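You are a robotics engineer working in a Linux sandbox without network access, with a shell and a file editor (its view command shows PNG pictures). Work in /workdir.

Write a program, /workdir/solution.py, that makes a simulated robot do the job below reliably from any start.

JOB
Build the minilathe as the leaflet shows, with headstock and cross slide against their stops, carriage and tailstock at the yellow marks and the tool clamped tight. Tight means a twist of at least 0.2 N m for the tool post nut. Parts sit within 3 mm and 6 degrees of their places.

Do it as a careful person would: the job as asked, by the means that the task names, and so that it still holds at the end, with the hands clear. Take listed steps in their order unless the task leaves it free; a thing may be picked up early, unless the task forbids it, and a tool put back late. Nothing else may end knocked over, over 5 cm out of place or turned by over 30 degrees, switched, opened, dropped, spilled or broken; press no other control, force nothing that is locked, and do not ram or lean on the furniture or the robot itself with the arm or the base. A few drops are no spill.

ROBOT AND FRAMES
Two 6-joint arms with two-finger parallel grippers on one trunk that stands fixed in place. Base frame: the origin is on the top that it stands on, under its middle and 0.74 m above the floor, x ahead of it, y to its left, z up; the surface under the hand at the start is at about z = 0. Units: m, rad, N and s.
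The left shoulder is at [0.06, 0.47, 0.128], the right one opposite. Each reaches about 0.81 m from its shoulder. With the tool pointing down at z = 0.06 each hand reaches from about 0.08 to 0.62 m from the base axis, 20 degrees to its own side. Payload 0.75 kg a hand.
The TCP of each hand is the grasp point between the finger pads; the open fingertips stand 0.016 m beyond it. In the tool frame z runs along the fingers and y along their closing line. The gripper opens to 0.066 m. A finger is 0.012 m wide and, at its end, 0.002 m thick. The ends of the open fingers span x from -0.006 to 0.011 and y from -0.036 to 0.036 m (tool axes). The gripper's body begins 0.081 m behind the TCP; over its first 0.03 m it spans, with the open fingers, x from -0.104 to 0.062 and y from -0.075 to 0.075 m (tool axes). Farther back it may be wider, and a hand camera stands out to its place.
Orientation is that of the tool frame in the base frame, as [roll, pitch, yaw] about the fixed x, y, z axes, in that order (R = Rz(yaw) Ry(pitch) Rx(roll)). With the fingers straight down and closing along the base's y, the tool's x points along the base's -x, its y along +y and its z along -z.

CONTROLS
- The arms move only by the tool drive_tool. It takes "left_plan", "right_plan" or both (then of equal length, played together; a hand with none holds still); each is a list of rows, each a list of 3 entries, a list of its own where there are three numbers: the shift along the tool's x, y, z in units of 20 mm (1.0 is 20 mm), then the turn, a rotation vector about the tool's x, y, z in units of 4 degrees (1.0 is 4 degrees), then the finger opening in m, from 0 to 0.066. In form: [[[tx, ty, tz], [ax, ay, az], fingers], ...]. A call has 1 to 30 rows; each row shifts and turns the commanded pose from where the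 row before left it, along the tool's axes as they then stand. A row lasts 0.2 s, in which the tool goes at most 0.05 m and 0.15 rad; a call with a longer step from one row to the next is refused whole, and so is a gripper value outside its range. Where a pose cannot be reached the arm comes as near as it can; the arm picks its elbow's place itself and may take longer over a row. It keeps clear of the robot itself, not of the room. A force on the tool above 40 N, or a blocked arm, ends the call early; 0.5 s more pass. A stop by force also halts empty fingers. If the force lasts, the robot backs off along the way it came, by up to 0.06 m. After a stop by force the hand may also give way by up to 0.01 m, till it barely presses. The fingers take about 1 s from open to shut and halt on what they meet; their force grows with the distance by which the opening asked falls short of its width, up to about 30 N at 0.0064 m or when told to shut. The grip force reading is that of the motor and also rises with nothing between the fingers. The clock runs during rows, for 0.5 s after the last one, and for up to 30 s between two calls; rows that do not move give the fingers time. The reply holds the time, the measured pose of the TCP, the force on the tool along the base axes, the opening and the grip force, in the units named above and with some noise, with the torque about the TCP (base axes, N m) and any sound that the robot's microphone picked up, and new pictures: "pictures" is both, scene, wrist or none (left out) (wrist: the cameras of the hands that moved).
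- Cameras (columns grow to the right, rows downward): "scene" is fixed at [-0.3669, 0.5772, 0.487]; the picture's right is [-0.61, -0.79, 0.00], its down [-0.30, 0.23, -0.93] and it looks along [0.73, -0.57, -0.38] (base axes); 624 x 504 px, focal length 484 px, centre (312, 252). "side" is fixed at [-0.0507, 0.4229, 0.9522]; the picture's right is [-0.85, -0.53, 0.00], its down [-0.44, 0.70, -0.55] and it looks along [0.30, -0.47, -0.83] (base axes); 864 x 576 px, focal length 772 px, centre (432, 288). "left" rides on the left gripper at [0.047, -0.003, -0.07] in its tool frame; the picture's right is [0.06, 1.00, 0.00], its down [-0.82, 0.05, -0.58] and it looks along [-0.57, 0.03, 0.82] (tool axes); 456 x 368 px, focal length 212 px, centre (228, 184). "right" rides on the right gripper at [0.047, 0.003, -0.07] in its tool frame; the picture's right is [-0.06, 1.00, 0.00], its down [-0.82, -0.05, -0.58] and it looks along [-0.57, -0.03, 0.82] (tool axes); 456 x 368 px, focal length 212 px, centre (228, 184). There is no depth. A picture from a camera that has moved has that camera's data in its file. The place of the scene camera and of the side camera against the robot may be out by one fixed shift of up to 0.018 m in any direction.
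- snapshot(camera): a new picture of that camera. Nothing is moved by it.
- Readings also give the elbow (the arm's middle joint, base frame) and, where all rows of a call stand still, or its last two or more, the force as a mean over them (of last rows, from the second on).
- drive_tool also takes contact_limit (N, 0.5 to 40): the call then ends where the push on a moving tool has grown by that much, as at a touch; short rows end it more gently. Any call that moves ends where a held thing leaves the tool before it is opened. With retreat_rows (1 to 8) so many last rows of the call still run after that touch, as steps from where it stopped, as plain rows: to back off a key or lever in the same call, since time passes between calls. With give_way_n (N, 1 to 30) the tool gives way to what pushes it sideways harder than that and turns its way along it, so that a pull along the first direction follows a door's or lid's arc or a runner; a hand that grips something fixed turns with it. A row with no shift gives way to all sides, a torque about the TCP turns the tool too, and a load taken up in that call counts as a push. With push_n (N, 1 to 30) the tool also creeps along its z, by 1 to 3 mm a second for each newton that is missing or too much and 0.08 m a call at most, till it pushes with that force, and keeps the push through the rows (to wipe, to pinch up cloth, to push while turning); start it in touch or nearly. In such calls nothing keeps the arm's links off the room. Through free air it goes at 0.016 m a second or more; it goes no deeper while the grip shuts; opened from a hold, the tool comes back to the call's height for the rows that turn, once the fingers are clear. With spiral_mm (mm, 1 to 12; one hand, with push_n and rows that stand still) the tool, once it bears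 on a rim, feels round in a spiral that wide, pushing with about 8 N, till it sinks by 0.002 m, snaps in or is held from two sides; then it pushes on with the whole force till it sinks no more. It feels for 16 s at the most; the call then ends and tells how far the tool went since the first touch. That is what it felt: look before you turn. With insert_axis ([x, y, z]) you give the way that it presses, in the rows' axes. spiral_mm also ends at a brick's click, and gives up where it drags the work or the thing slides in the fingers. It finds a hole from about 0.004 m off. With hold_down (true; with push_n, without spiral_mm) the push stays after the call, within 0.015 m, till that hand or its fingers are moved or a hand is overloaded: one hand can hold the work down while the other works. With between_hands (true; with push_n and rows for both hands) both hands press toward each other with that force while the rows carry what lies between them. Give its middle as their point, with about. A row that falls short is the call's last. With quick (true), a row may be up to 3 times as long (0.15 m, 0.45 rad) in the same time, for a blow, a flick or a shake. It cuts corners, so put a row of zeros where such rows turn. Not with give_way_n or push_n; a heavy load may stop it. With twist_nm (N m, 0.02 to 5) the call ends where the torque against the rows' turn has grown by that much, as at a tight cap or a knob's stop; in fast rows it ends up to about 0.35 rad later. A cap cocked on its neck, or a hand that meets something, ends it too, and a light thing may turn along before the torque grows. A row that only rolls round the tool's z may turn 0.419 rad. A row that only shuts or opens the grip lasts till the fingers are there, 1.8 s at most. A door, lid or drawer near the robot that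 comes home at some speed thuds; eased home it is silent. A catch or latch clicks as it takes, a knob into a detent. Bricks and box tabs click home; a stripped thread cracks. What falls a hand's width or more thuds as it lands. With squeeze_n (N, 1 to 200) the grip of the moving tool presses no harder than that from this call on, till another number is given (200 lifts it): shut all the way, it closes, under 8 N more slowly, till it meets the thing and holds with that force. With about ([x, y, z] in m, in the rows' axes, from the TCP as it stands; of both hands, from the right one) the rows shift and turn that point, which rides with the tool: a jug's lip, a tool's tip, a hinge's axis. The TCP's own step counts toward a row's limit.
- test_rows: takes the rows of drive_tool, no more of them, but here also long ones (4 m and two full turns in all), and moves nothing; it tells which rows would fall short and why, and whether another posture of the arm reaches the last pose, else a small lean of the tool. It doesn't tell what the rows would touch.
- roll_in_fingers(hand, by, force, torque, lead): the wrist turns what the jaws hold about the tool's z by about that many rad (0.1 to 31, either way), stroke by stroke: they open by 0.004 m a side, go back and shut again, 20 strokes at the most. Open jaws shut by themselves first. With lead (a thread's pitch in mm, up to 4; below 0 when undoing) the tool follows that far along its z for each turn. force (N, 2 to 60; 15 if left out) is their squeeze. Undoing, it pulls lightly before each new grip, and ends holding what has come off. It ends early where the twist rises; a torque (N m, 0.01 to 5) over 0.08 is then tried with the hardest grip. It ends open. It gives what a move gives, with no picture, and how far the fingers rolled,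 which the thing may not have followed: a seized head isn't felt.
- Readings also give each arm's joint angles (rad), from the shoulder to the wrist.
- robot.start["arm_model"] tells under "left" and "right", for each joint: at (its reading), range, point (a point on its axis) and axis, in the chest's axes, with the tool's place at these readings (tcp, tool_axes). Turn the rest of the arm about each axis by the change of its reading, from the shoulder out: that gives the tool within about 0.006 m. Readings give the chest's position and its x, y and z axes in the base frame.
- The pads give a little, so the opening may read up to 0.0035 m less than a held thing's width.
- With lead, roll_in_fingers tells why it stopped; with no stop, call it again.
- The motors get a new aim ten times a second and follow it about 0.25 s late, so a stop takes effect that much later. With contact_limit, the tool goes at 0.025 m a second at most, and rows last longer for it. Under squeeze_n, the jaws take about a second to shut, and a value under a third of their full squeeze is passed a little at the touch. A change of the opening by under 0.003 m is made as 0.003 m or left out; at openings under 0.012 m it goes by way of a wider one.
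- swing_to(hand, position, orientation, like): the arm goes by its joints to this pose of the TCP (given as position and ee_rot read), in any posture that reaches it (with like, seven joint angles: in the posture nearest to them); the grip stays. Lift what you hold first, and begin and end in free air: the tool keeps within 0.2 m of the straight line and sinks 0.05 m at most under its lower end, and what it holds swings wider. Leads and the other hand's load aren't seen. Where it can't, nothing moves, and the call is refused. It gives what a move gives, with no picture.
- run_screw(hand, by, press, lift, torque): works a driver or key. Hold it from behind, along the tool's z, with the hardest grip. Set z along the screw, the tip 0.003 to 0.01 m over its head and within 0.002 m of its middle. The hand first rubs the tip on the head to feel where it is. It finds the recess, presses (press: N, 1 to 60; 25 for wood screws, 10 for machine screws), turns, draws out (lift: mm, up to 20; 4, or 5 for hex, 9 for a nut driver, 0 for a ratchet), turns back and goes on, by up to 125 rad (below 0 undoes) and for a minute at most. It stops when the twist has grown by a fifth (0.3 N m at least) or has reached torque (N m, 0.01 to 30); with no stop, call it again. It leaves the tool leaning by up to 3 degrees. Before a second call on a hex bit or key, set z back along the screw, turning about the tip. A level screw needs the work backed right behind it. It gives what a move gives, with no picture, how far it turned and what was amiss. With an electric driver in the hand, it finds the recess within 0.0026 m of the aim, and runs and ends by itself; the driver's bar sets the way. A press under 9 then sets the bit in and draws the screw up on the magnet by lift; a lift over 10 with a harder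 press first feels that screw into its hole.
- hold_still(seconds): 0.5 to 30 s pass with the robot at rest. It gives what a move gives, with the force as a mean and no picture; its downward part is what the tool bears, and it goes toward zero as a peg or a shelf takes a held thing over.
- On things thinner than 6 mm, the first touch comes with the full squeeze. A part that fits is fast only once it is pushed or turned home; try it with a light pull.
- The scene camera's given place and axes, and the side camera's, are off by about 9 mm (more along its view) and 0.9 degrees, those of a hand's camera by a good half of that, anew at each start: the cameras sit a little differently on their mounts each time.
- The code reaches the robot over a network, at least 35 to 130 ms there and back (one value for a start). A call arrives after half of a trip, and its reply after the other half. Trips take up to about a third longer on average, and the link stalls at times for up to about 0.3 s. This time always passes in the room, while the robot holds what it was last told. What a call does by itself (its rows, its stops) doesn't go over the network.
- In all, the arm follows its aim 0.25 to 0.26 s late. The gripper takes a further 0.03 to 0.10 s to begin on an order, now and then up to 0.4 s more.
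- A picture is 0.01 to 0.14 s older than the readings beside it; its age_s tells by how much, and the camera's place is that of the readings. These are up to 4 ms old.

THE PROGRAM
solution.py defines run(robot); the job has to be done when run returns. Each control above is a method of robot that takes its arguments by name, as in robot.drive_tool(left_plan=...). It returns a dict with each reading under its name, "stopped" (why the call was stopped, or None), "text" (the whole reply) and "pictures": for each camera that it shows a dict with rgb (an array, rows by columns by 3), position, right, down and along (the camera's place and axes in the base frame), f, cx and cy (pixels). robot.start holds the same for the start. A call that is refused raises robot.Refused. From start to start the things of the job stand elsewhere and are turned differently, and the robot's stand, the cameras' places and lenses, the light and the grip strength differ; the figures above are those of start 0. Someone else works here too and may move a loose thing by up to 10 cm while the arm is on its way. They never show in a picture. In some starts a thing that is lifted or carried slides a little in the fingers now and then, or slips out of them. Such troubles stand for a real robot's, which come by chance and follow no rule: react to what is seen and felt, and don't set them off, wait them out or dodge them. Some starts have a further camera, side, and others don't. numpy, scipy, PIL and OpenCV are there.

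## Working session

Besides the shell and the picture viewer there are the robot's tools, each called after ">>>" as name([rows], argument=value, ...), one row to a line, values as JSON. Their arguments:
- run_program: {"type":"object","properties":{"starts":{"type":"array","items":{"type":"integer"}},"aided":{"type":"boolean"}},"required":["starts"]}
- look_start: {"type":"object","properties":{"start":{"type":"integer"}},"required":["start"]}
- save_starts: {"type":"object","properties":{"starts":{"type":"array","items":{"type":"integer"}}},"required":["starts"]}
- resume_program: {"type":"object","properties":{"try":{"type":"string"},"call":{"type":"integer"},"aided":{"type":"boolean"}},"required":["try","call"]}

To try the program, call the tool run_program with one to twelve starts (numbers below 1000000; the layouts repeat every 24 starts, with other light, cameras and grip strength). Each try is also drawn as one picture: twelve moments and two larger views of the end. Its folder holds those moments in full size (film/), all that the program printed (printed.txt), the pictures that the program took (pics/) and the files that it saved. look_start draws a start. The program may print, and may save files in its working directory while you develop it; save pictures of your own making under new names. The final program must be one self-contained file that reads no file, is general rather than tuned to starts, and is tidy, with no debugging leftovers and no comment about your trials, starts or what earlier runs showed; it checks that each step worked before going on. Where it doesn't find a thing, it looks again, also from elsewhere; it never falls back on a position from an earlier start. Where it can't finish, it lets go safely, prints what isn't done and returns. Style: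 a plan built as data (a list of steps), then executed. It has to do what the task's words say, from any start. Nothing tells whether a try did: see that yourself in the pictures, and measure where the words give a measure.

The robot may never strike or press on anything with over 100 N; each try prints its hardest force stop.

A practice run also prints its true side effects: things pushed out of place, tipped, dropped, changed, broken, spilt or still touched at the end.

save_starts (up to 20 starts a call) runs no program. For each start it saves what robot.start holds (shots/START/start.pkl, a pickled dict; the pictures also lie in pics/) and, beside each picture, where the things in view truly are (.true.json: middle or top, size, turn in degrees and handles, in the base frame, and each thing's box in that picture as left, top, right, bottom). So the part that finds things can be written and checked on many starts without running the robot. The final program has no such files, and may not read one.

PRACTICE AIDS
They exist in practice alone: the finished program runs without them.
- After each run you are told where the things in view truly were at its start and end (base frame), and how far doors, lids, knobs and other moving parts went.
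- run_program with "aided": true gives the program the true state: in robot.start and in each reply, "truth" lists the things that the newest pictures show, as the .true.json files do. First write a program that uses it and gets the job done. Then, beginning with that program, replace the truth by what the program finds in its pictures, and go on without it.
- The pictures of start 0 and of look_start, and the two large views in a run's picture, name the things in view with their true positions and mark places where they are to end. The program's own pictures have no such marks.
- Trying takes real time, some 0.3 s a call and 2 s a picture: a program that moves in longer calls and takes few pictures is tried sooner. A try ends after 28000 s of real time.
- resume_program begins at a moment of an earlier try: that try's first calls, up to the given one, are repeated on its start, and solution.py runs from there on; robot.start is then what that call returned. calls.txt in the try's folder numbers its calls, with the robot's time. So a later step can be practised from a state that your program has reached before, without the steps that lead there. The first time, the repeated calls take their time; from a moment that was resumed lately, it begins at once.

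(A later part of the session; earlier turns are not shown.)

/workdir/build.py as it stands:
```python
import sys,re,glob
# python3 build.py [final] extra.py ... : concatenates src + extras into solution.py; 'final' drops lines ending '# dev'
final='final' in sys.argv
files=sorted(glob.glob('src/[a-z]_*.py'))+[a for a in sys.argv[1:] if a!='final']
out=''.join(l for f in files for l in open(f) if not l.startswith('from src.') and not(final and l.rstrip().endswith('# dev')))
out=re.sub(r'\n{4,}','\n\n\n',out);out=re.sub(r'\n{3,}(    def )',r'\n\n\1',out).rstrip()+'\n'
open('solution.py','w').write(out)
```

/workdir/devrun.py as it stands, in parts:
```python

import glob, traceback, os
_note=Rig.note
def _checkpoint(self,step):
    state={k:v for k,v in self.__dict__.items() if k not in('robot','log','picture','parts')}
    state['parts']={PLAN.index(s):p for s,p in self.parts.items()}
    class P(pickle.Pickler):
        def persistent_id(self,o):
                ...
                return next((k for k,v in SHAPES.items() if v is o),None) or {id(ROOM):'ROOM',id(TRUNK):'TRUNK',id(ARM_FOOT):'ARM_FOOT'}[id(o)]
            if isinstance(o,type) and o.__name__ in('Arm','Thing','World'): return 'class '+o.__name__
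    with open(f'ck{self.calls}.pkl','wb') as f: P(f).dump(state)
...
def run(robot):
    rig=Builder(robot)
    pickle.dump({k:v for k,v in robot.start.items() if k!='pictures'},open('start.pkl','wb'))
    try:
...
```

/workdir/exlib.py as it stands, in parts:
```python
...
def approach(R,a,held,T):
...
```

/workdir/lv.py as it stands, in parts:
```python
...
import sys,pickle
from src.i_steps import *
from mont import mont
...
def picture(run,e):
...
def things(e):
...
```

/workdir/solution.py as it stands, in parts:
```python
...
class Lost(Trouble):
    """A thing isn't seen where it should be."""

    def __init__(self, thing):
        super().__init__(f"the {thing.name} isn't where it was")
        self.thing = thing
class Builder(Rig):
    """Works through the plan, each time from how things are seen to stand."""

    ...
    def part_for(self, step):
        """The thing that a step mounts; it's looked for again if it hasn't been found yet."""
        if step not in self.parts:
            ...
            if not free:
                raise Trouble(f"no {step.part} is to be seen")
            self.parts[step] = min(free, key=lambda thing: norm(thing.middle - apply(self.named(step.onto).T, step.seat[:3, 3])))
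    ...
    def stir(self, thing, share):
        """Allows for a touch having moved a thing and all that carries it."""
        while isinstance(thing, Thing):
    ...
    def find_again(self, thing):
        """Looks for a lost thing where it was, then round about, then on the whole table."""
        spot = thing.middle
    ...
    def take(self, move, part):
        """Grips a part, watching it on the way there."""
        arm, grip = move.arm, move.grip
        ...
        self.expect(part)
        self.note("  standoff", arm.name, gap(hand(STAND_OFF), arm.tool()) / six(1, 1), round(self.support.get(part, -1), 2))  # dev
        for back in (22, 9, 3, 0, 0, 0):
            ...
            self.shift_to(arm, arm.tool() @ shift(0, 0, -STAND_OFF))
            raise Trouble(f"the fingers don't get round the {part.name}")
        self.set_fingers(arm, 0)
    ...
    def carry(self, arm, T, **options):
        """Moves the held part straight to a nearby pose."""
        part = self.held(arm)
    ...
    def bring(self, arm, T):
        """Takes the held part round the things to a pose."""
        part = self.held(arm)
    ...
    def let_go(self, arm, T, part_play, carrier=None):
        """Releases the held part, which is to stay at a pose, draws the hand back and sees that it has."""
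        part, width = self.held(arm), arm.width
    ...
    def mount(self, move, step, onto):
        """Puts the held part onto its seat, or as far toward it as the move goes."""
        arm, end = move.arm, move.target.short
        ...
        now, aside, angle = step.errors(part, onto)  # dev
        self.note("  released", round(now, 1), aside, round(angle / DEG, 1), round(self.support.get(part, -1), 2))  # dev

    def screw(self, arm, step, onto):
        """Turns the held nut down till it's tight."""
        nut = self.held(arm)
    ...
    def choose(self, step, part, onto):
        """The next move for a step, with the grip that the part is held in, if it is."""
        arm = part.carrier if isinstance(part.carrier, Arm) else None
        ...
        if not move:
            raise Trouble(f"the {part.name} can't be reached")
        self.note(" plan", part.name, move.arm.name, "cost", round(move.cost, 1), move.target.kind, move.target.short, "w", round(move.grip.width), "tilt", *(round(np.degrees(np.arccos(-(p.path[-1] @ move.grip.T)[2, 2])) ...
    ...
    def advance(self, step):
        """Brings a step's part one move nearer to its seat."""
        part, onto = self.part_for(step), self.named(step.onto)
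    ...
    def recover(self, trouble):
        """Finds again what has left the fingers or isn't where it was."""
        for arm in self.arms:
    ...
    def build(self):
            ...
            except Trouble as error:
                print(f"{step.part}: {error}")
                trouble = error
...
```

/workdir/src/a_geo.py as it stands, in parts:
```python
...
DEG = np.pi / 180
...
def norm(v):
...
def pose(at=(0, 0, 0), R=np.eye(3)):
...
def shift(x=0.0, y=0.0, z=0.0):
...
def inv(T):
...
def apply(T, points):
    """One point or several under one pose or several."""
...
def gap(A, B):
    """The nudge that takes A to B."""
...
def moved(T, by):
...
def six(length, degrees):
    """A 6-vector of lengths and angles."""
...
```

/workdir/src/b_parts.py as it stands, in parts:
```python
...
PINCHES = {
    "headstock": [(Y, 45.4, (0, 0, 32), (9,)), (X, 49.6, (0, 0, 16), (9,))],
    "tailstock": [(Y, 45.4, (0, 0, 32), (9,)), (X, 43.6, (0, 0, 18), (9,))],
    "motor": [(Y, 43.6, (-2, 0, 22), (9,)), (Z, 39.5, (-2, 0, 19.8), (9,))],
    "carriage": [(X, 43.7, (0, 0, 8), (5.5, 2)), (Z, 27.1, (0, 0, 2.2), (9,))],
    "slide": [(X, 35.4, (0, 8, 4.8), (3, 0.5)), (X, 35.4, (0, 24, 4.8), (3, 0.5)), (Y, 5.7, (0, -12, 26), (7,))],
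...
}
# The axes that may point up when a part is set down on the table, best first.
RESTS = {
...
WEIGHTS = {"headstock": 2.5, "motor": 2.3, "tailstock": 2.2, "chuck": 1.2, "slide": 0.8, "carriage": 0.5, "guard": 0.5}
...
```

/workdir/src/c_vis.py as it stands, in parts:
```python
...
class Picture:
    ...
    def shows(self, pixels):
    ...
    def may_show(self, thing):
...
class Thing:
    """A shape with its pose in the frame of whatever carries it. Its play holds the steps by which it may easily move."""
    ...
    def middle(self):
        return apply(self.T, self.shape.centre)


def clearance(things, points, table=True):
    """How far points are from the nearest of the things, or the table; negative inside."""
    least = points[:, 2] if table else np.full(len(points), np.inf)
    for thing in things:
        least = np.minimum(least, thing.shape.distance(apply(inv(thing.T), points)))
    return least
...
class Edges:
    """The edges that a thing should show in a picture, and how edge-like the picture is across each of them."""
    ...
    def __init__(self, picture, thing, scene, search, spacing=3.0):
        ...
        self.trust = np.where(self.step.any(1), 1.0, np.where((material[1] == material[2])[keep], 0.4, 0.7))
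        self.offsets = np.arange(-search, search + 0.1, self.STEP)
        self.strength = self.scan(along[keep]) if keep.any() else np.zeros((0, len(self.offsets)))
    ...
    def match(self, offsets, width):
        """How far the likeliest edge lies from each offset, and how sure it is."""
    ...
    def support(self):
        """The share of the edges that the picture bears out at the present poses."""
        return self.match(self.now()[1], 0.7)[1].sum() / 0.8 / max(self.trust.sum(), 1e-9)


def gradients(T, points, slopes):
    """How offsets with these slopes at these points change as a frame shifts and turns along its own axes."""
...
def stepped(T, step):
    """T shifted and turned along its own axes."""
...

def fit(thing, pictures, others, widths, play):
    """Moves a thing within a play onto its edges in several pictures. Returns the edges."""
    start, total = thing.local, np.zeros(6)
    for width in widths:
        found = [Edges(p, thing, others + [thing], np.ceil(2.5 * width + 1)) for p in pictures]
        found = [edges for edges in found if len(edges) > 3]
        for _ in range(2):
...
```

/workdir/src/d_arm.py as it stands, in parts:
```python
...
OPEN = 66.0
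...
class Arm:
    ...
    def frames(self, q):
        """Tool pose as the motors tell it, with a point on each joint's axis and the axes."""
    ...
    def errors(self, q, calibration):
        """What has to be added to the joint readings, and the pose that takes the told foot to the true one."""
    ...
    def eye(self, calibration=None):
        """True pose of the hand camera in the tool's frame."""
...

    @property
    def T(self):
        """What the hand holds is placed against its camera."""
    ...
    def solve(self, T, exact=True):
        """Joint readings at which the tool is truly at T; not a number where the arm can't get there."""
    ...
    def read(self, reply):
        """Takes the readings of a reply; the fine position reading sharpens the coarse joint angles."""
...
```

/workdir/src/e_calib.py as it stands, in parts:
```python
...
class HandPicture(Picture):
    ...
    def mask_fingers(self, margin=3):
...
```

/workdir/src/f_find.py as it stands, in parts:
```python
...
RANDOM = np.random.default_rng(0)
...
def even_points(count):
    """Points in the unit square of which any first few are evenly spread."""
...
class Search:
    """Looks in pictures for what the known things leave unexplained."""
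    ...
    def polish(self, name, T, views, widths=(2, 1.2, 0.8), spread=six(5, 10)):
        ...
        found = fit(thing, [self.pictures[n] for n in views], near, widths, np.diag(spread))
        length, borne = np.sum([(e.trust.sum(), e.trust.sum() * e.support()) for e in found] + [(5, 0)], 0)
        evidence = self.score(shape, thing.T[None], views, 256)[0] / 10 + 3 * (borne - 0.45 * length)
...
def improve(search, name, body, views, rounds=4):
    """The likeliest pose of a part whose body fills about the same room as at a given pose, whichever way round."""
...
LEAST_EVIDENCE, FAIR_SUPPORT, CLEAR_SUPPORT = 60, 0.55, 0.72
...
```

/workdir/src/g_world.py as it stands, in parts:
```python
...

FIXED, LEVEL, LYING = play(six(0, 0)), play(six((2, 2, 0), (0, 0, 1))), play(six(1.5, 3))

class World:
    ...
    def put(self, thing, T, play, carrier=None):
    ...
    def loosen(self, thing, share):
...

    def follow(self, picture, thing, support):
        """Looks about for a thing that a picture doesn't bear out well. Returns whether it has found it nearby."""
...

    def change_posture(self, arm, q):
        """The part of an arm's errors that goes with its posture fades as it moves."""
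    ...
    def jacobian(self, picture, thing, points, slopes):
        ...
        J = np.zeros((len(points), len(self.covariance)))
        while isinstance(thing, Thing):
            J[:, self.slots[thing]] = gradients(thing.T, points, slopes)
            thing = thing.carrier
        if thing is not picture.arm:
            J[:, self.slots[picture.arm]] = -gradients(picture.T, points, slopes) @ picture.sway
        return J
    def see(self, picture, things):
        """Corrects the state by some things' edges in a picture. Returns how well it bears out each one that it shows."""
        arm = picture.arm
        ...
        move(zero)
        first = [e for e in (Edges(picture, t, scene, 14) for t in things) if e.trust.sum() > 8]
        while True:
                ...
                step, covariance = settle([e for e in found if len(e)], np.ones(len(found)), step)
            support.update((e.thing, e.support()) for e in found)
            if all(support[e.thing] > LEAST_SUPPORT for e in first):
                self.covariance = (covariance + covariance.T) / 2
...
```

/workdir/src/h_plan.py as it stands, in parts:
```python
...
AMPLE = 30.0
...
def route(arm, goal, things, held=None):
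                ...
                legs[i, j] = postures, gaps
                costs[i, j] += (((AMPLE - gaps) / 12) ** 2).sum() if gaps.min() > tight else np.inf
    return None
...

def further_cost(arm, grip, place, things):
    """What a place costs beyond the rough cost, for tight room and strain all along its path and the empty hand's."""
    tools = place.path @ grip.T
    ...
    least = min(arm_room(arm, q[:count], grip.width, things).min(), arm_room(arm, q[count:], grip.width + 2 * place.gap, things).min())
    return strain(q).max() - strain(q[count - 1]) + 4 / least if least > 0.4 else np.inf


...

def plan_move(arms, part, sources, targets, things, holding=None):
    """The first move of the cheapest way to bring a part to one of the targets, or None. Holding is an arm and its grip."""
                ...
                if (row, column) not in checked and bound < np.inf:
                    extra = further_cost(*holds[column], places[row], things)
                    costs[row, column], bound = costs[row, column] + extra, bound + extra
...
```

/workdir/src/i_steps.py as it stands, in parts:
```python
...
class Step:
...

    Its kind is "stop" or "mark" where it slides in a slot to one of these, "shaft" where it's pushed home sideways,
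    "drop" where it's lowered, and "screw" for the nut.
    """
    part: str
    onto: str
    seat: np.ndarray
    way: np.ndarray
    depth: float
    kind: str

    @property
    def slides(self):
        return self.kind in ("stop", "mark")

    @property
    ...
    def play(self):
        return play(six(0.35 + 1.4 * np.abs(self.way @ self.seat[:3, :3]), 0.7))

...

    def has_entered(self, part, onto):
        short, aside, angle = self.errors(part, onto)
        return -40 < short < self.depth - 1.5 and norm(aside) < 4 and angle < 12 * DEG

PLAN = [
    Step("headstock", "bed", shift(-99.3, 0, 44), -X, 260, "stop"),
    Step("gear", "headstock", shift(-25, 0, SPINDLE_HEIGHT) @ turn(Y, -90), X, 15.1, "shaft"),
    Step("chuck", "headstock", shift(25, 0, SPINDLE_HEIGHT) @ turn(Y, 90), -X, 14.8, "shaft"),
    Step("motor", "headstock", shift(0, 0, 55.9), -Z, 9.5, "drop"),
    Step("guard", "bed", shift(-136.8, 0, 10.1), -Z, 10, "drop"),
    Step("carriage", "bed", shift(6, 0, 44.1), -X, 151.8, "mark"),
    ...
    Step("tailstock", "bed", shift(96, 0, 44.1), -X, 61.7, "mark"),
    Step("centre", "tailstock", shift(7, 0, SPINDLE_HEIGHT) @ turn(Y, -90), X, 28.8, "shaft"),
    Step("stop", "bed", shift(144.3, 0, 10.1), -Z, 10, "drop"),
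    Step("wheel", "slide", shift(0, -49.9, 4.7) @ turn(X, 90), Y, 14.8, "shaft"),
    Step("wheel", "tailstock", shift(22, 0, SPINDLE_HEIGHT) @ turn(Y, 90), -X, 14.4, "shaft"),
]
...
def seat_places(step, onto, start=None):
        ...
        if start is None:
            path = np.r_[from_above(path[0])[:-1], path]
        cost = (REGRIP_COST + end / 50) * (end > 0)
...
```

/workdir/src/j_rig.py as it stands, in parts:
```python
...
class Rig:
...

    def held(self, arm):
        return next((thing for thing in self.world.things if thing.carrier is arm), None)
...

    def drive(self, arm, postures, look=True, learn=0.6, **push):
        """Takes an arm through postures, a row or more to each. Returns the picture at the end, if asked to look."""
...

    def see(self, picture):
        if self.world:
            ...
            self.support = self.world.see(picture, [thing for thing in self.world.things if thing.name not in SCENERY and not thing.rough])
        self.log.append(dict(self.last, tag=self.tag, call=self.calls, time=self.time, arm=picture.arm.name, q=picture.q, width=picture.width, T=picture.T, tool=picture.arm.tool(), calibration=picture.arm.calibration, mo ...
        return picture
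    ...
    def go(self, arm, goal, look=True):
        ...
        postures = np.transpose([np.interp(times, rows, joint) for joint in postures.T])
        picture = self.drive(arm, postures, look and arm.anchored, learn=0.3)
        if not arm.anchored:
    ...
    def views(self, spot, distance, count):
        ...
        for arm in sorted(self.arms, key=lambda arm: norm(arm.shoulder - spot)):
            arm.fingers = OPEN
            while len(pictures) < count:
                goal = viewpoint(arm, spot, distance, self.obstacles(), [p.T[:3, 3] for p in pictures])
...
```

View /workdir/v/a.png

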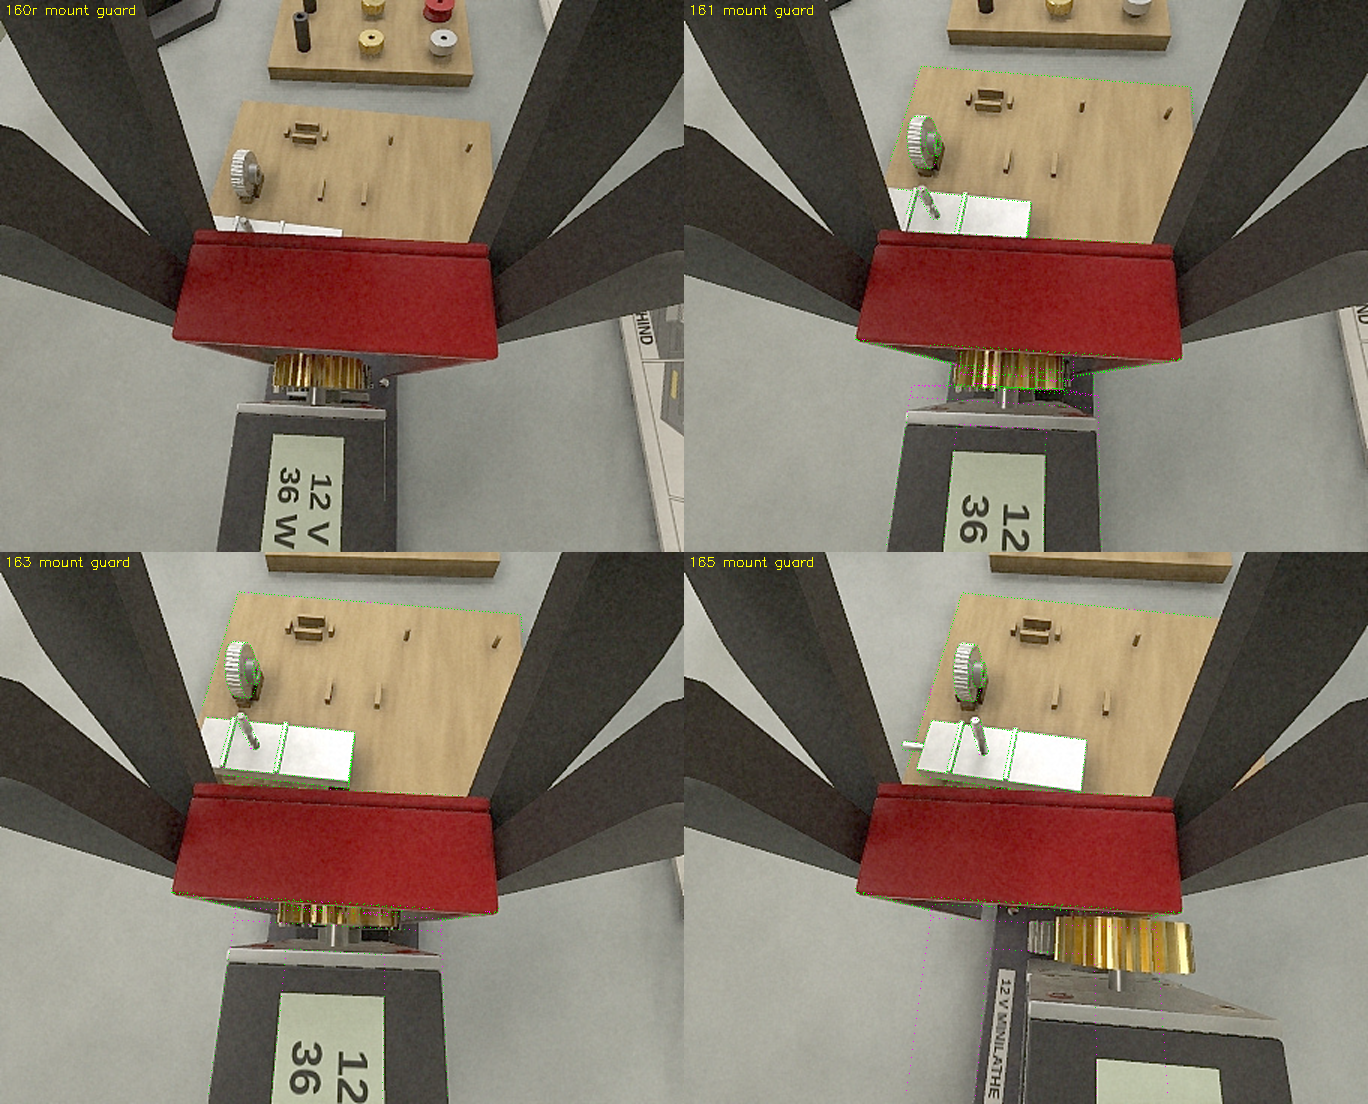

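```bash
cd /workdir && cat > ed.py <<'E'
def sub(f,a,b,n=1):
    f='src/'+f+'.py' if '.' not in f else f
    s=open(f).read()
    assert s.count(a)>=1,(f,a)
    assert n==0 or s.count(a)==1,('many',f,a)
    open(f,'w').write(s.replace(a,b))
def between(f,a,b,new):
    """replaces from the start of a up to (not including) b; b None = end of file"""
    f='src/'+f+'.py' if '.' not in f else f
    s=open(f).read();i=s.index(a);j=len(s) if b is None else s.index(b,i+1)
    open(f,'w').write(s[:i]+new+s[j:])
E
python3 - <<'E'
from ed import *
sub('c_vis','''        return apply(self.T, self.shape.centre)

''','''        return apply(self.T, self.shape.centre)

    @property
    def chain(self):
        """The thing, the thing that carries it, and so on."""
        return [self] + (self.carrier.chain if isinstance(self.carrier, Thing) else [])

''')
sub('c_vis','''        return self.match(self.now()[1], 0.7)[1].sum() / 0.8 / max(self.trust.sum(), 1e-9)
''','''        return self.match(self.now()[1], 0.7)[1].sum() / 0.8 / max(self.length, 1e-9)
''')
sub('c_vis','''        self.offsets = np.arange(-search''','''        self.length = self.trust.sum()
        self.offsets = np.arange(-search''')
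sub('c_vis','''def fit(thing, pictures, others, widths, play):
    """Moves a thing within a play onto its edges in several pictures. Returns the edges."""
    start, total = thing.local, np.zeros(6)
    for width in widths:
        found = [Edges(p, thing, others + [thing], np.ceil(2.5 * width + 1)) for p in pictures]
''','''def fit(thing, pictures, others, widths, play):
    """Moves a thing, with those of the others that it carries, within a play onto their edges. Returns the edges."""
    start, total, scene = thing.local, np.zeros(6), others + [thing]
    for width in widths:
        found = [Edges(p, t, scene, np.ceil(2.5 * width + 1)) for p in pictures for t in scene if thing in t.chain]
''')
sub('f_find','(e.trust.sum(), e.trust.sum() * e.support())','(e.length, e.length * e.support())')
between('g_world','    def follow(','    def change_posture','''    def follow(self, picture, thing):
        """Looks within a thing's play for a pose that a picture bears out clearly better. Returns whether there is one."""
        start = best = thing.local
        others = [t for t in self.things if t is not thing and picture.may_show(t)]

        def worth(widths, share):
            return sum(e.length * (e.support() - FAIR_SUPPORT) for e in fit(thing, [picture], others, widths, share * thing.play))

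        least = max(worth([1], 0), 0) + 6
        for size in np.linspace(0, 4, 14):
            thing.local = stepped(start, thing.play @ RANDOM.normal(size=6) * size)
            gain = worth((6, 3, 1.5, 0.8), 3)
            if gain > least and np.abs(np.linalg.pinv(thing.play) @ gap(np.eye(4), inv(start) @ thing.local)).max() < 8:
                best, least = thing.local, gain
        thing.local = best
        if best is not start:
            self.put(thing, thing.T, thing.play, thing.carrier)
        return best is not start

''')
sub('g_world','''        while isinstance(thing, Thing):
            J[:, self.slots[thing]] = gradients(thing.T, points, slopes)
            thing = thing.carrier
        if thing is not picture.arm:
''','''        for link in thing.chain:
            J[:, self.slots[link]] = gradients(link.T, points, slopes)
        if thing.chain[-1].carrier is not picture.arm:
''')
sub('g_world','''        """Corrects the state by some things' edges in a picture. Returns how well it bears out each one that it shows."""''',
'''        """Corrects the state by some things' edges in a picture. Returns the support and the length of each one's edges."""''')
sub('g_world','if e.trust.sum() > 8]','if e.length > 8]')
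sub('g_world','support.update((e.thing, e.support()) for e in found)','support.update((e.thing, (e.support(), e.length)) for e in found)')
sub('g_world','support[e.thing] > LEAST','support[e.thing][0] > LEAST',0)
sub('g_world','''FIXED, LEVEL, LYING =''','''def play_in_hand(grip):
    """The play of a part that the tool holds at a pose in the part's frame."""
    return play(six((1.0, 0.3, 1.0), (1, 2.5, 1)), grip)


FIXED, LEVEL, LYING =''')

# planner: view of the part
sub('h_plan','''def further_cost(arm, grip, place, things):
    """What a place costs beyond the rough cost, for tight room and strain all along its path and the empty hand's."""''',
'''def blur(arm, grip, part, things, picture):
    """How far a gripped part's origin could be off without the hand's camera showing it, in pictures like a given one."""
    view = copy(picture)
    view.arm, view.width, view.usable, view.T = arm, grip.width, picture.usable.copy(), part.T @ grip.T @ arm.eye()
    view.mask_fingers()
    edges, steps = Edges(view, part, [part] + [thing for thing in things if view.may_show(thing)], 0), play_in_hand(grip.T)
    points, _, slopes = edges.now()
    J = gradients(part.T, points, slopes) @ steps
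    return np.sqrt(np.trace(steps[:3] @ np.linalg.solve(np.eye(6) + J.T * edges.trust @ J / np.hypot(1, edges.length / 50), steps[:3].T)))


def further_cost(arm, grip, place, part, things, picture):
    """What a place costs beyond the rough cost: for tight room and strain along the hand's way, and for a poor view."""''')
sub('h_plan','''    return strain(q).max() - strain(q[count - 1]) + 4 / least if least > 0.4 else np.inf
''','''    if least < 0.4:
        return np.inf
    seen = blur(arm, grip, Thing(part.name, part.shape, place.path[-1]), things, picture)
    return strain(q).max() - strain(q[count - 1]) + 4 / least + (1 if place.kind == "rest" else 4) * max(seen - 0.25, 0)
''')
sub('h_plan','def plan_move(arms, part, sources, targets, things, holding=None):','def plan_move(arms, part, sources, targets, things, picture, holding=None):')
sub('h_plan','further_cost(*holds[column], places[row], things)','further_cost(*holds[column], places[row], part, things, picture)')
sub('h_plan','''                costs[i, j] += (((AMPLE - gaps) / 12) ** 2).sum() if gaps.min() > tight else np.inf''',
'''                low = np.maximum(100 - arm.frames(postures)[0][:, 2, 3], 0)
                costs[i, j] += (((AMPLE - gaps) / 12) ** 2 + (low / 40) ** 2).sum() if gaps.min() > tight else np.inf''')

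between('i_steps','    Its kind is','    @property\n    def slides','''    Its kind is "stop" or "mark" where it slides in a slot to one of these, "shaft" where it's pushed home sideways,
    "drop" where it's lowered, and "screw" for the nut. A step isn't backed if a push would slide the other part away.
    The approach leads from before the opening out into free air.
    """
    part: str
    onto: str
    seat: np.ndarray
    way: np.ndarray
    depth: float
    kind: str
    backed: bool = True
    approach: tuple = (0, 0, LIFT)

''')
sub('i_steps','''        return play(six(0.35 + 1.4 * np.abs(self.way @ self.seat[:3, :3]), 0.7))''',
'''        return play(six(0.3 + (2.5 if self.slides else 1.2) * np.abs(self.way @ self.seat[:3, :3]), 0.7))

    @property
    def hold(self):
        """How far the part has to be in to stay there when it's let go."""
        return min(self.depth / 2, 28 if self.kind != "drop" else 3)''')
sub('i_steps','''    def has_entered(self, part, onto):
        short, aside, angle = self.errors(part, onto)
        return -40 < short < self.depth - 1.5 and norm(aside) < 4 and angle < 12 * DEG''','''    def has_entered(self, part, onto, by=2):
        short, aside, angle = self.errors(part, onto)
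        return -40 < short < self.depth - by and norm(aside) < 4 and angle < 12 * DEG''')
sub('i_steps','X, 15.1, "shaft"),','X, 15.1, "shaft", backed=False),')
sub('i_steps','X, 28.8, "shaft"),','X, 28.8, "shaft", backed=False),')
sub('i_steps','-X, 14.4, "shaft"),','-X, 14.4, "shaft", backed=False),')
sub('i_steps','''shift(-136.8, 0, 10.1), -Z, 10, "drop"),''','''shift(-136.8, 0, 10.1), -Z, 10, "drop", approach=(-32, 0, 12)),''')
sub('i_steps','''            path = np.r_[from_above(path[0])[:-1], path]''','''            path = np.r_[moved(path[0], np.outer((1, 0.65, 0.3), onto.T[:3, :3] @ step.approach)), path]''')

between('j_rig','    def see(self, picture):','        self.log.append','''    def doubt(self, thing, expected=FAIR_SUPPORT):
        """By how many edge marks the last picture falls short of an expected support for a thing."""
        support, length = self.support.get(thing, (0, 0))
        return (expected - support) * length

    def see(self, picture):
        """Brings the world up to date by a picture, following things that have been shifted a little."""
        if self.world:
            picture.mask_fingers()
            watched = [thing for thing in self.world.things if thing.name not in SCENERY and not thing.rough]
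            self.support = self.world.see(picture, watched)
            for thing in sorted(self.support, key=self.doubt, reverse=True)[:2]:
                movers = [thing] + [link for link in thing.chain[1:] if link.carrier]
                before = [link.T for link in movers], self.support[thing]  # dev
                if self.doubt(thing) > 3 and any(self.world.follow(picture, link) for link in movers):
                    self.support = self.world.see(picture, watched)
                    self.note("  followed", thing.name, np.round(before[1], 2), self.s(thing), *(gap(T, link.T) / six(1, 1) for T, link in zip(before[0], movers)))  # dev
''')
sub('j_rig','''    def held(self, arm):''','''    def s(self, *things):  # dev
        return " ".join("%.2f/%.0f" % self.support.get(t, (0, 0)) for t in things)  # dev

    def held(self, arm):''')
sub('j_rig','learn=0.6, **push','learn=0.4, **push')
sub('j_rig','look and arm.anchored, learn=0.3)','look and arm.anchored, learn=0.25)')
sub('j_rig','''            arm.fingers = OPEN
            while len(pictures) < count:''','''            while len(pictures) < count and not self.held(arm):
                arm.fingers = OPEN''')
E
cat > src/k_build.py <<'E'
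from src.j_rig import *  # dev


# ---------------------------------------------------------------- handling parts

HOVER, CAPTURE, GREATEST_DRAG = 0.4, 0.45, 14
NUT_TORQUE, NUT_PITCH = 0.35, 1.0
WIGGLE = np.array([(np.cos(angle), np.sin(angle)) for angle in np.arange(7) * 60 * DEG] + [(0, 0)])
DISC = np.array([spot for spot in 4 * even_points(260) - 2 if norm(spot) < 2])


class Lost(Trouble):
    """A thing isn't seen where it should be."""

    def __init__(self, thing):
        super().__init__(f"the {thing.name} isn't where it was")
        self.thing = thing


class Hands(Rig):
    """Takes, carries, sets down and mounts parts, by short moves with a look after each."""

    def expect(self, *things):
        """Makes sure that the last picture doesn't speak against some things' poses."""
        for thing in things:
            if self.doubt(thing, 0.45) > 4:
                self.note("  lost", thing.name, self.s(thing))  # dev
                raise Lost(thing)

    def stir(self, thing, share):
        """Allows for a touch having moved a thing and all that carries it."""
        for link in thing.chain:
            self.world.loosen(link, share / 4 if link.name == "bed" else share)

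    def take(self, move, part):
        """Grips a part, watching it on the way there."""
        arm, grip = move.arm, move.grip
        self.world.put(part, move.source.path[-1], part.play, part.carrier)

        def hand(back):
            return part.T @ grip.T @ shift(0, 0, -back)

        arm.fingers = min(grip.width + 2 * move.source.gap, OPEN)
        self.tag = "take " + part.name  # dev
        self.go(arm, arm.solve(hand(STAND_OFF)))
        self.expect(part)
        self.note("  standoff", arm.name, gap(hand(STAND_OFF), arm.tool()) / six(1, 1), self.s(part))  # dev
        try:
            for back in (22, 9, 3, 0, 0, 0):
                self.stir(part, 0.1)
                self.shift_to(arm, hand(back))
                self.expect(part)
                off = gap(np.eye(4), inv(hand(back)) @ arm.tool())
                if back == 0 and norm(off[:3]) < 1.0:
                    break
            if norm(off[:3]) > 3.5:
                raise Trouble(f"the fingers don't get round the {part.name}")
            self.set_fingers(arm, 0)
            self.note("  gripped", off / six(1, 1), self.s(part), "width", round(arm.width, 1), grip.width)  # dev
            if not -3.5 < arm.width - grip.width < 2:
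                self.set_fingers(arm, grip.width + 2 * move.source.gap)
                raise Lost(part)
        except Trouble:
            self.shift_to(arm, arm.tool() @ shift(0, 0, -STAND_OFF))
            raise
        held = stepped(grip.T, gap(np.eye(4), inv(grip.T) @ inv(part.T) @ arm.tool()) * (1, 0, 1, 0, 1, 0))
        self.world.put(part, arm.tool() @ inv(held), play_in_hand(held), arm)

    def carry(self, arm, T, **options):
        """Moves the held part straight to a nearby pose."""
        part = self.held(arm)
        self.shift_to(arm, T @ inv(arm.eye() @ part.local), **options)
        self.expect(part)

    def lift(self, arm):
        part = self.held(arm)
        start, arm.load, trim = part.T, WEIGHTS.get(part.name, 0.3), arm.trim
        for height in (LIFT / 3, LIFT):
            self.world.loosen(part, 0.7)
            self.carry(arm, moved(start, height * Z), learn=0.4 * (height == LIFT))
        self.note("  lifted", gap(moved(start, height * Z), part.T) / six(1, 1), self.s(part), "trim", (arm.trim - trim) / DEG)  # dev

    def bring(self, arm, T):
        """Takes the held part round the things to a pose."""
        part = self.held(arm)
        before = part.local  # dev
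        self.world.loosen(part, 0.3)
        self.go(arm, arm.solve(T @ inv(arm.eye() @ part.local)))
        self.expect(part)
        self.note("  brought", gap(T, part.T) / six(1, 1), self.s(part), "slip", gap(before, part.local) / six(1, 1))  # dev

    def let_go(self, arm, T, part_play, carrier=None):
        """Releases the held part, which is to stay at a pose, draws the hand back and sees that it has."""
        part, width = self.held(arm), arm.width
        arm.load = 0
        self.drive(arm, [arm.q], look=False, learn=0)
        self.world.put(part, T, part_play, carrier)
        postures = arm.solve(arm.tool() @ pose(np.outer((0, 0.3, 0.6, 1), -STAND_OFF * Z)))
        gaps = [gap for gap in (8, 5) if arm_room(arm, postures, min(width + 2 * gap, OPEN), self.obstacles(part)).min() > 2]
        self.set_fingers(arm, width + 2 * max(gaps + [RELEASE_GAP]))
        self.draw_back(arm, part)

    def draw_back(self, arm, part):
        start = arm.tool()
        for back in (12, STAND_OFF):
            self.stir(part, 0.4)
            self.shift_to(arm, start @ shift(0, 0, -back))
        self.expect(part)

    def set_down(self, move):
        arm, rest = move.arm, move.target.path[-1]
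        part = self.held(arm)
        self.tag = "set down " + part.name  # dev
        self.bring(arm, move.target.path[0])
        for height in (14, 5):
            self.carry(arm, moved(rest, height * Z))
        for _ in range(4):
            before = part.T[2, 3]
            self.carry(arm, moved(rest, (before - rest[2, 3] - 2.5) * Z), learn=0)
            if part.T[2, 3] > before - 1 or part.T[2, 3] < rest[2, 3] - 2:
                break
        self.note("  down", gap(rest, part.T) / six(1, 1))  # dev
        self.let_go(arm, part.T, LYING)
        self.note("  lies", gap(rest, part.T) / six(1, 1), self.s(part))  # dev

    def line_up(self, arm, step, onto):
        """Brings the held part along the step's approach to just before the opening."""
        part, hover = self.held(arm), HOVER * Z * step.slides
        stages = [(LINE_UP, 1)] * 2 * (step.approach[2] < LIFT) + [(LINE_UP, 0.35), (LINE_UP, 0)] + [(2, 0)] * 3
        for short, share in stages:
            self.carry(arm, moved(step.pose_at(part, onto, step.depth + short), hover + share * onto.T[:3, :3] @ step.approach))
            self.expect(onto)
            now, aside, angle = step.errors(part, onto)
            self.note("    line", round(now - step.depth, 1), aside - hover, round(angle / DEG, 1), self.s(part, onto))  # dev
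            if short < LINE_UP and norm(aside - hover) < 0.7 and angle < 1 * DEG:
                break

    def push_in(self, arm, step, onto, end):
        """Moves the held part along its way till it's a distance short of its seat. Returns whether it got there.

        Each time that it's blocked before the opening, the opening is sought where it's then likeliest to be.
        """
        part, stalls, origin = self.held(arm), 0, onto.T
        way = origin[:3, :3] @ step.way
        across = np.linalg.svd(way[None])[2][1:]
        bias = HOVER * Z * step.slides
        guesses, odds = bias + DISC @ across, np.exp(-norm(DISC) / 0.45)
        firm = step.backed and step.kind != "mark" and end == 0
        while norm(gap(origin, onto.T)[:3]) < GREATEST_DRAG:
            short = step.errors(part, onto)[0]
            left, inside = short - end, step.depth - short
            if abs(left) < (6 if end > 20 else 0.4 if firm else 0.7) + 0.7 * (stalls > 0):
                return True
            if stalls > (3 if inside > 2 else 8):
                break
            stride = max(min(left + 0.8 * firm, 2.5 if stalls else max(1.5 - inside, 1.5) if inside < 2 else 1 + 2 * inside, 40), -12)
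            tool = moved(step.pose_at(part, onto, short - stride), bias) @ inv(arm.eye() @ part.local)
            self.stir(onto, 0.3)
            self.world.loosen(part, 0.15)
            if stalls:
                postures = arm.solve(moved(tool, 0.7 * WIGGLE @ across - np.outer(np.linspace(stride, 0, len(WIGGLE)) * 0.6, way)))
                push = way * np.sign(stride) * min(stalls, 4) * step.backed
                self.drive(arm, postures, learn=0, push=push, about=apply(inv(tool) @ part.T, step.lead))
            else:
                self.shift_to(arm, tool, learn=0)
            self.expect(part, onto)
            now, aside, angle = step.errors(part, onto)
            stalls = stalls + 1 if (short - now) / stride < 0.3 and now < step.depth + 1.5 else 0
            if now < step.depth - 2:
                bias = 0.6 * bias + 0.4 * aside
            elif stalls:
                odds = odds * (1 - 0.8 * np.exp(-0.5 * (norm(guesses - aside) / CAPTURE) ** 2))
                bias = guesses[(np.exp(-0.5 * (norm(guesses[:, None] - guesses) / CAPTURE) ** 2) @ odds).argmax()]
            self.note("    push", round(stride, 1), "->", round(now, 1), aside, round(angle / DEG, 1), stalls, "bias", bias, "onto", gap(origin, onto.T)[:3], self.s(part, onto))  # dev
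        return False

    def mount(self, move, step, onto):
        """Puts the held part onto its seat, or as far toward it as the move goes."""
        arm, part = move.arm, self.held(move.arm)
        end = step.depth - 2.5 if step.kind == "screw" else move.target.short
        self.tag = "mount " + part.name  # dev
        if not step.has_entered(part, onto):
            if move.source.kind != "before":
                self.bring(arm, move.target.path[0])
                self.expect(onto)
            self.line_up(arm, step, onto)
        if not self.push_in(arm, step, onto, end) and not step.has_entered(part, onto, step.hold):
            self.push_in(arm, step, onto, step.depth + LINE_UP)
            self.carry(arm, moved(part.T, onto.T[:3, :3] @ step.approach))
            raise Trouble(f"the {part.name} doesn't go in")
        if step.kind == "screw":
            self.screw(arm, step, onto)
        else:
            self.let_go(arm, step.pose_at(part, onto, step.errors(part, onto)[0]), step.play, onto)
        now, aside, angle = step.errors(part, onto)  # dev
        self.note("  released", round(now, 1), aside, round(angle / DEG, 1), self.s(part))  # dev

    def screw(self, arm, step, onto):
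        """Turns the held nut down till it's tight."""
        nut = self.held(arm)
        for _ in range(4):
            reply = self.robot.roll_in_fingers(hand=arm.name, by=31, force=20, torque=NUT_TORQUE, lead=NUT_PITCH)
            self.time, self.calls = reply["time"], self.calls + 1  # dev
            self.note("  roll", {k: v for k, v in reply.items() if k not in ("text", "pictures", "truth") and not k.startswith(("left", "right", "chest"))}, reply["text"][-500:])  # dev
            arm.read(reply)
            if reply["stopped"]:
                break
        self.tight = True
        arm.aim, arm.anchored, arm.fingers, arm.load = arm.q, False, min(arm.width, OPEN), 0
        self.world.put(nut, step.pose_at(nut, onto), step.play, onto)
        self.draw_back(arm, nut)
E
cat > src/l_job.py <<'E'
from src.k_build import *  # dev


# ---------------------------------------------------------------- the job

PLACED_WITHIN, PLACED_ANGLE = 1.6, 4 * DEG
TRIES = 9


class Builder(Hands):
    """Works through the plan, each time from how things are seen to stand."""

    def __init__(self, robot):
        super().__init__(robot)
        self.parts, self.tight = {}, False

    def named(self, name):
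        return next(thing for thing in self.world.things if thing.name == name)

    def part_for(self, step):
        """The thing that a step mounts; it's looked for again if it hasn't been found yet."""
        if step not in self.parts:
            free = [thing for thing in self.world.things if thing.name == step.part and thing not in self.parts.values()]
            free = free or self.find([step.part], self.survey(self.arms, RANDOM.uniform(-12, 4)))
            if not free:
                raise Trouble(f"no {step.part} is to be seen")
            self.parts[step] = min(free, key=lambda thing: norm(thing.middle - apply(self.named(step.onto).T, step.seat[:3, 3])))
        return self.parts[step]

    def is_done(self, step):
        part = self.parts.get(step)
        if not part or getattr(part.carrier, "name", None) != step.onto:
            return False
        short, aside, angle = step.errors(part, part.carrier)
        return np.hypot(short, norm(aside)) < PLACED_WITHIN and angle < PLACED_ANGLE and (self.tight or step.kind != "screw")

    def find_again(self, thing):
        """Looks for a lost thing where it was, then round about, then on the whole table."""
        spot = thing.middle
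        thing.rough, thing.carrier, thing.local = True, None, thing.T
        pictures = self.views(spot, 40 + thing.shape.radius, 3)
        find = improve(Search(pictures, self.obstacles(thing)), thing.name, thing.T @ pose(thing.shape.body), list(range(len(pictures))))
        self.note("  again", thing.name, round(find.evidence), round(find.support, 2), gap(thing.T, find.thing.T) / six(1, 1))  # dev
        found = [find.thing] if find.support > FAIR_SUPPORT and find.evidence > LEAST_EVIDENCE else []
        if not found:
            wider = self.views(spot * (1, 1, 0), 210, 4)
            self.world.things.remove(thing)
            found = (self.find([thing.name], pictures + wider, spot)
                     or self.find([thing.name], self.survey(self.arms, RANDOM.uniform(-12, 4))))
            self.world.things = [other for other in self.world.things if other not in found]
        thing.rough = False
        if found:
            self.world.put(thing, found[0].T, LYING)
        else:
            self.parts = {step: part for step, part in self.parts.items() if part is not thing}

    def choose(self, step, part, onto):
        """The next move for a step, with the grip that the part is held in, if it is."""
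        arm = part.carrier if isinstance(part.carrier, Arm) else None
        if step.has_entered(part, onto):
            sources = [Place(part.T[None] @ twin, PICK_GAP, 0, "slot") for twin in symmetries(part.name)]
            targets = seat_places(step, onto, step.errors(part, onto)[0])
        else:
            sources = [Place(from_above(part.T @ twin), PICK_GAP) for twin in symmetries(part.name, flips=True)]
            targets = seat_places(step, onto)
        holding = arm and (arm, Grip(inv(part.T) @ arm.tool(), arm.width))
        move = plan_move(self.arms, part, sources, targets, self.obstacles(part), self.picture, holding)
        if not move:
            raise Trouble(f"the {part.name} can't be reached")
        self.note(" plan", part.name, move.arm.name, "cost", round(move.cost, 1), move.target.kind, move.target.short, "w", round(move.grip.width), "tilt", *(round(np.degrees(np.arccos(-(p.path[-1] @ move.grip.T)[2, 2]))) for p in (move.source, move.target)))  # dev
        return move

    def advance(self, step):
        """Brings a step's part one move nearer to its seat."""
        part, onto = self.part_for(step), self.named(step.onto)
        if not isinstance(part.carrier, Arm):
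            move = self.choose(step, part, onto)
            self.take(move, part)
            if move.source.kind != "slot":
                self.lift(move.arm)
        move = self.choose(step, part, onto)
        self.set_down(move) if move.target.kind == "rest" else self.mount(move, step, onto)

    def recover(self, trouble):
        """Finds again what has left the fingers or isn't where it was."""
        for arm in self.arms:
            part = self.held(arm)
            if part and arm.width < 3:
                arm.load = 0
                self.world.put(part, moved(part.T, -(part.middle[2] - 15) * Z), LYING)
                self.find_again(part)
        if isinstance(trouble, Lost) and trouble.thing.name in PINCHES and not any(map(self.held, self.arms)):
            self.find_again(trouble.thing)

    def next_step(self):
        """The step whose part is in a hand, or else the first one that isn't done."""
        held = [step for step, part in self.parts.items() if isinstance(part.carrier, Arm)]
        return next(iter(held + [step for step in PLAN if not self.is_done(step)]), None)

    def build(self):
        """Does the next step again and again, till all are done or one has failed too often."""
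        tries, trouble = dict.fromkeys(PLAN, 0), None
        while max(tries.values()) < TRIES:
            step = self.next_step()
            try:
                self.recover(trouble)
                trouble, step = None, self.next_step()
                if not step:
                    break
                self.checkpoint(step)  # dev
                self.advance(step)
            except Trouble as error:
                print(f"{step.part}: {error}")
                trouble = error
                if sum(tries.values()) > DEV_TRIES: break  # dev
            tries[step] += 1
        return [step for step in PLAN if not self.is_done(step)]
E
python3 - <<'E'
from ed import *
sub('devrun.py',"import glob, traceback, os","import glob, traceback, os\nDEV_TRIES=24")
sub('devrun.py',"if k not in('robot','log','picture','parts')}","if k not in('robot','log','parts')}")
sub('devrun.py',"o.__name__ in('Arm','Thing','World')","o.__name__ in('Arm','Thing','World','HandPicture')")
sub('lv.py','from src.i_steps import *','from src.j_rig import *')
E
python3 build.py devrun.py && python3 -c "import solution"
```

```text
(no output)
```

```bash
cd /workdir && python3 - <<'E'
from ed import *
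sub('k_build','''            if move.source.kind != "before":
                self.bring(arm, move.target.path[0])
                self.expect(onto)
''','''            self.bring(arm, move.target.path[0])
            self.expect(onto)
''')
E
python3 build.py devrun.py && python3 -m pyflakes solution.py 2>/dev/null | head
```

```text
(no output)
```

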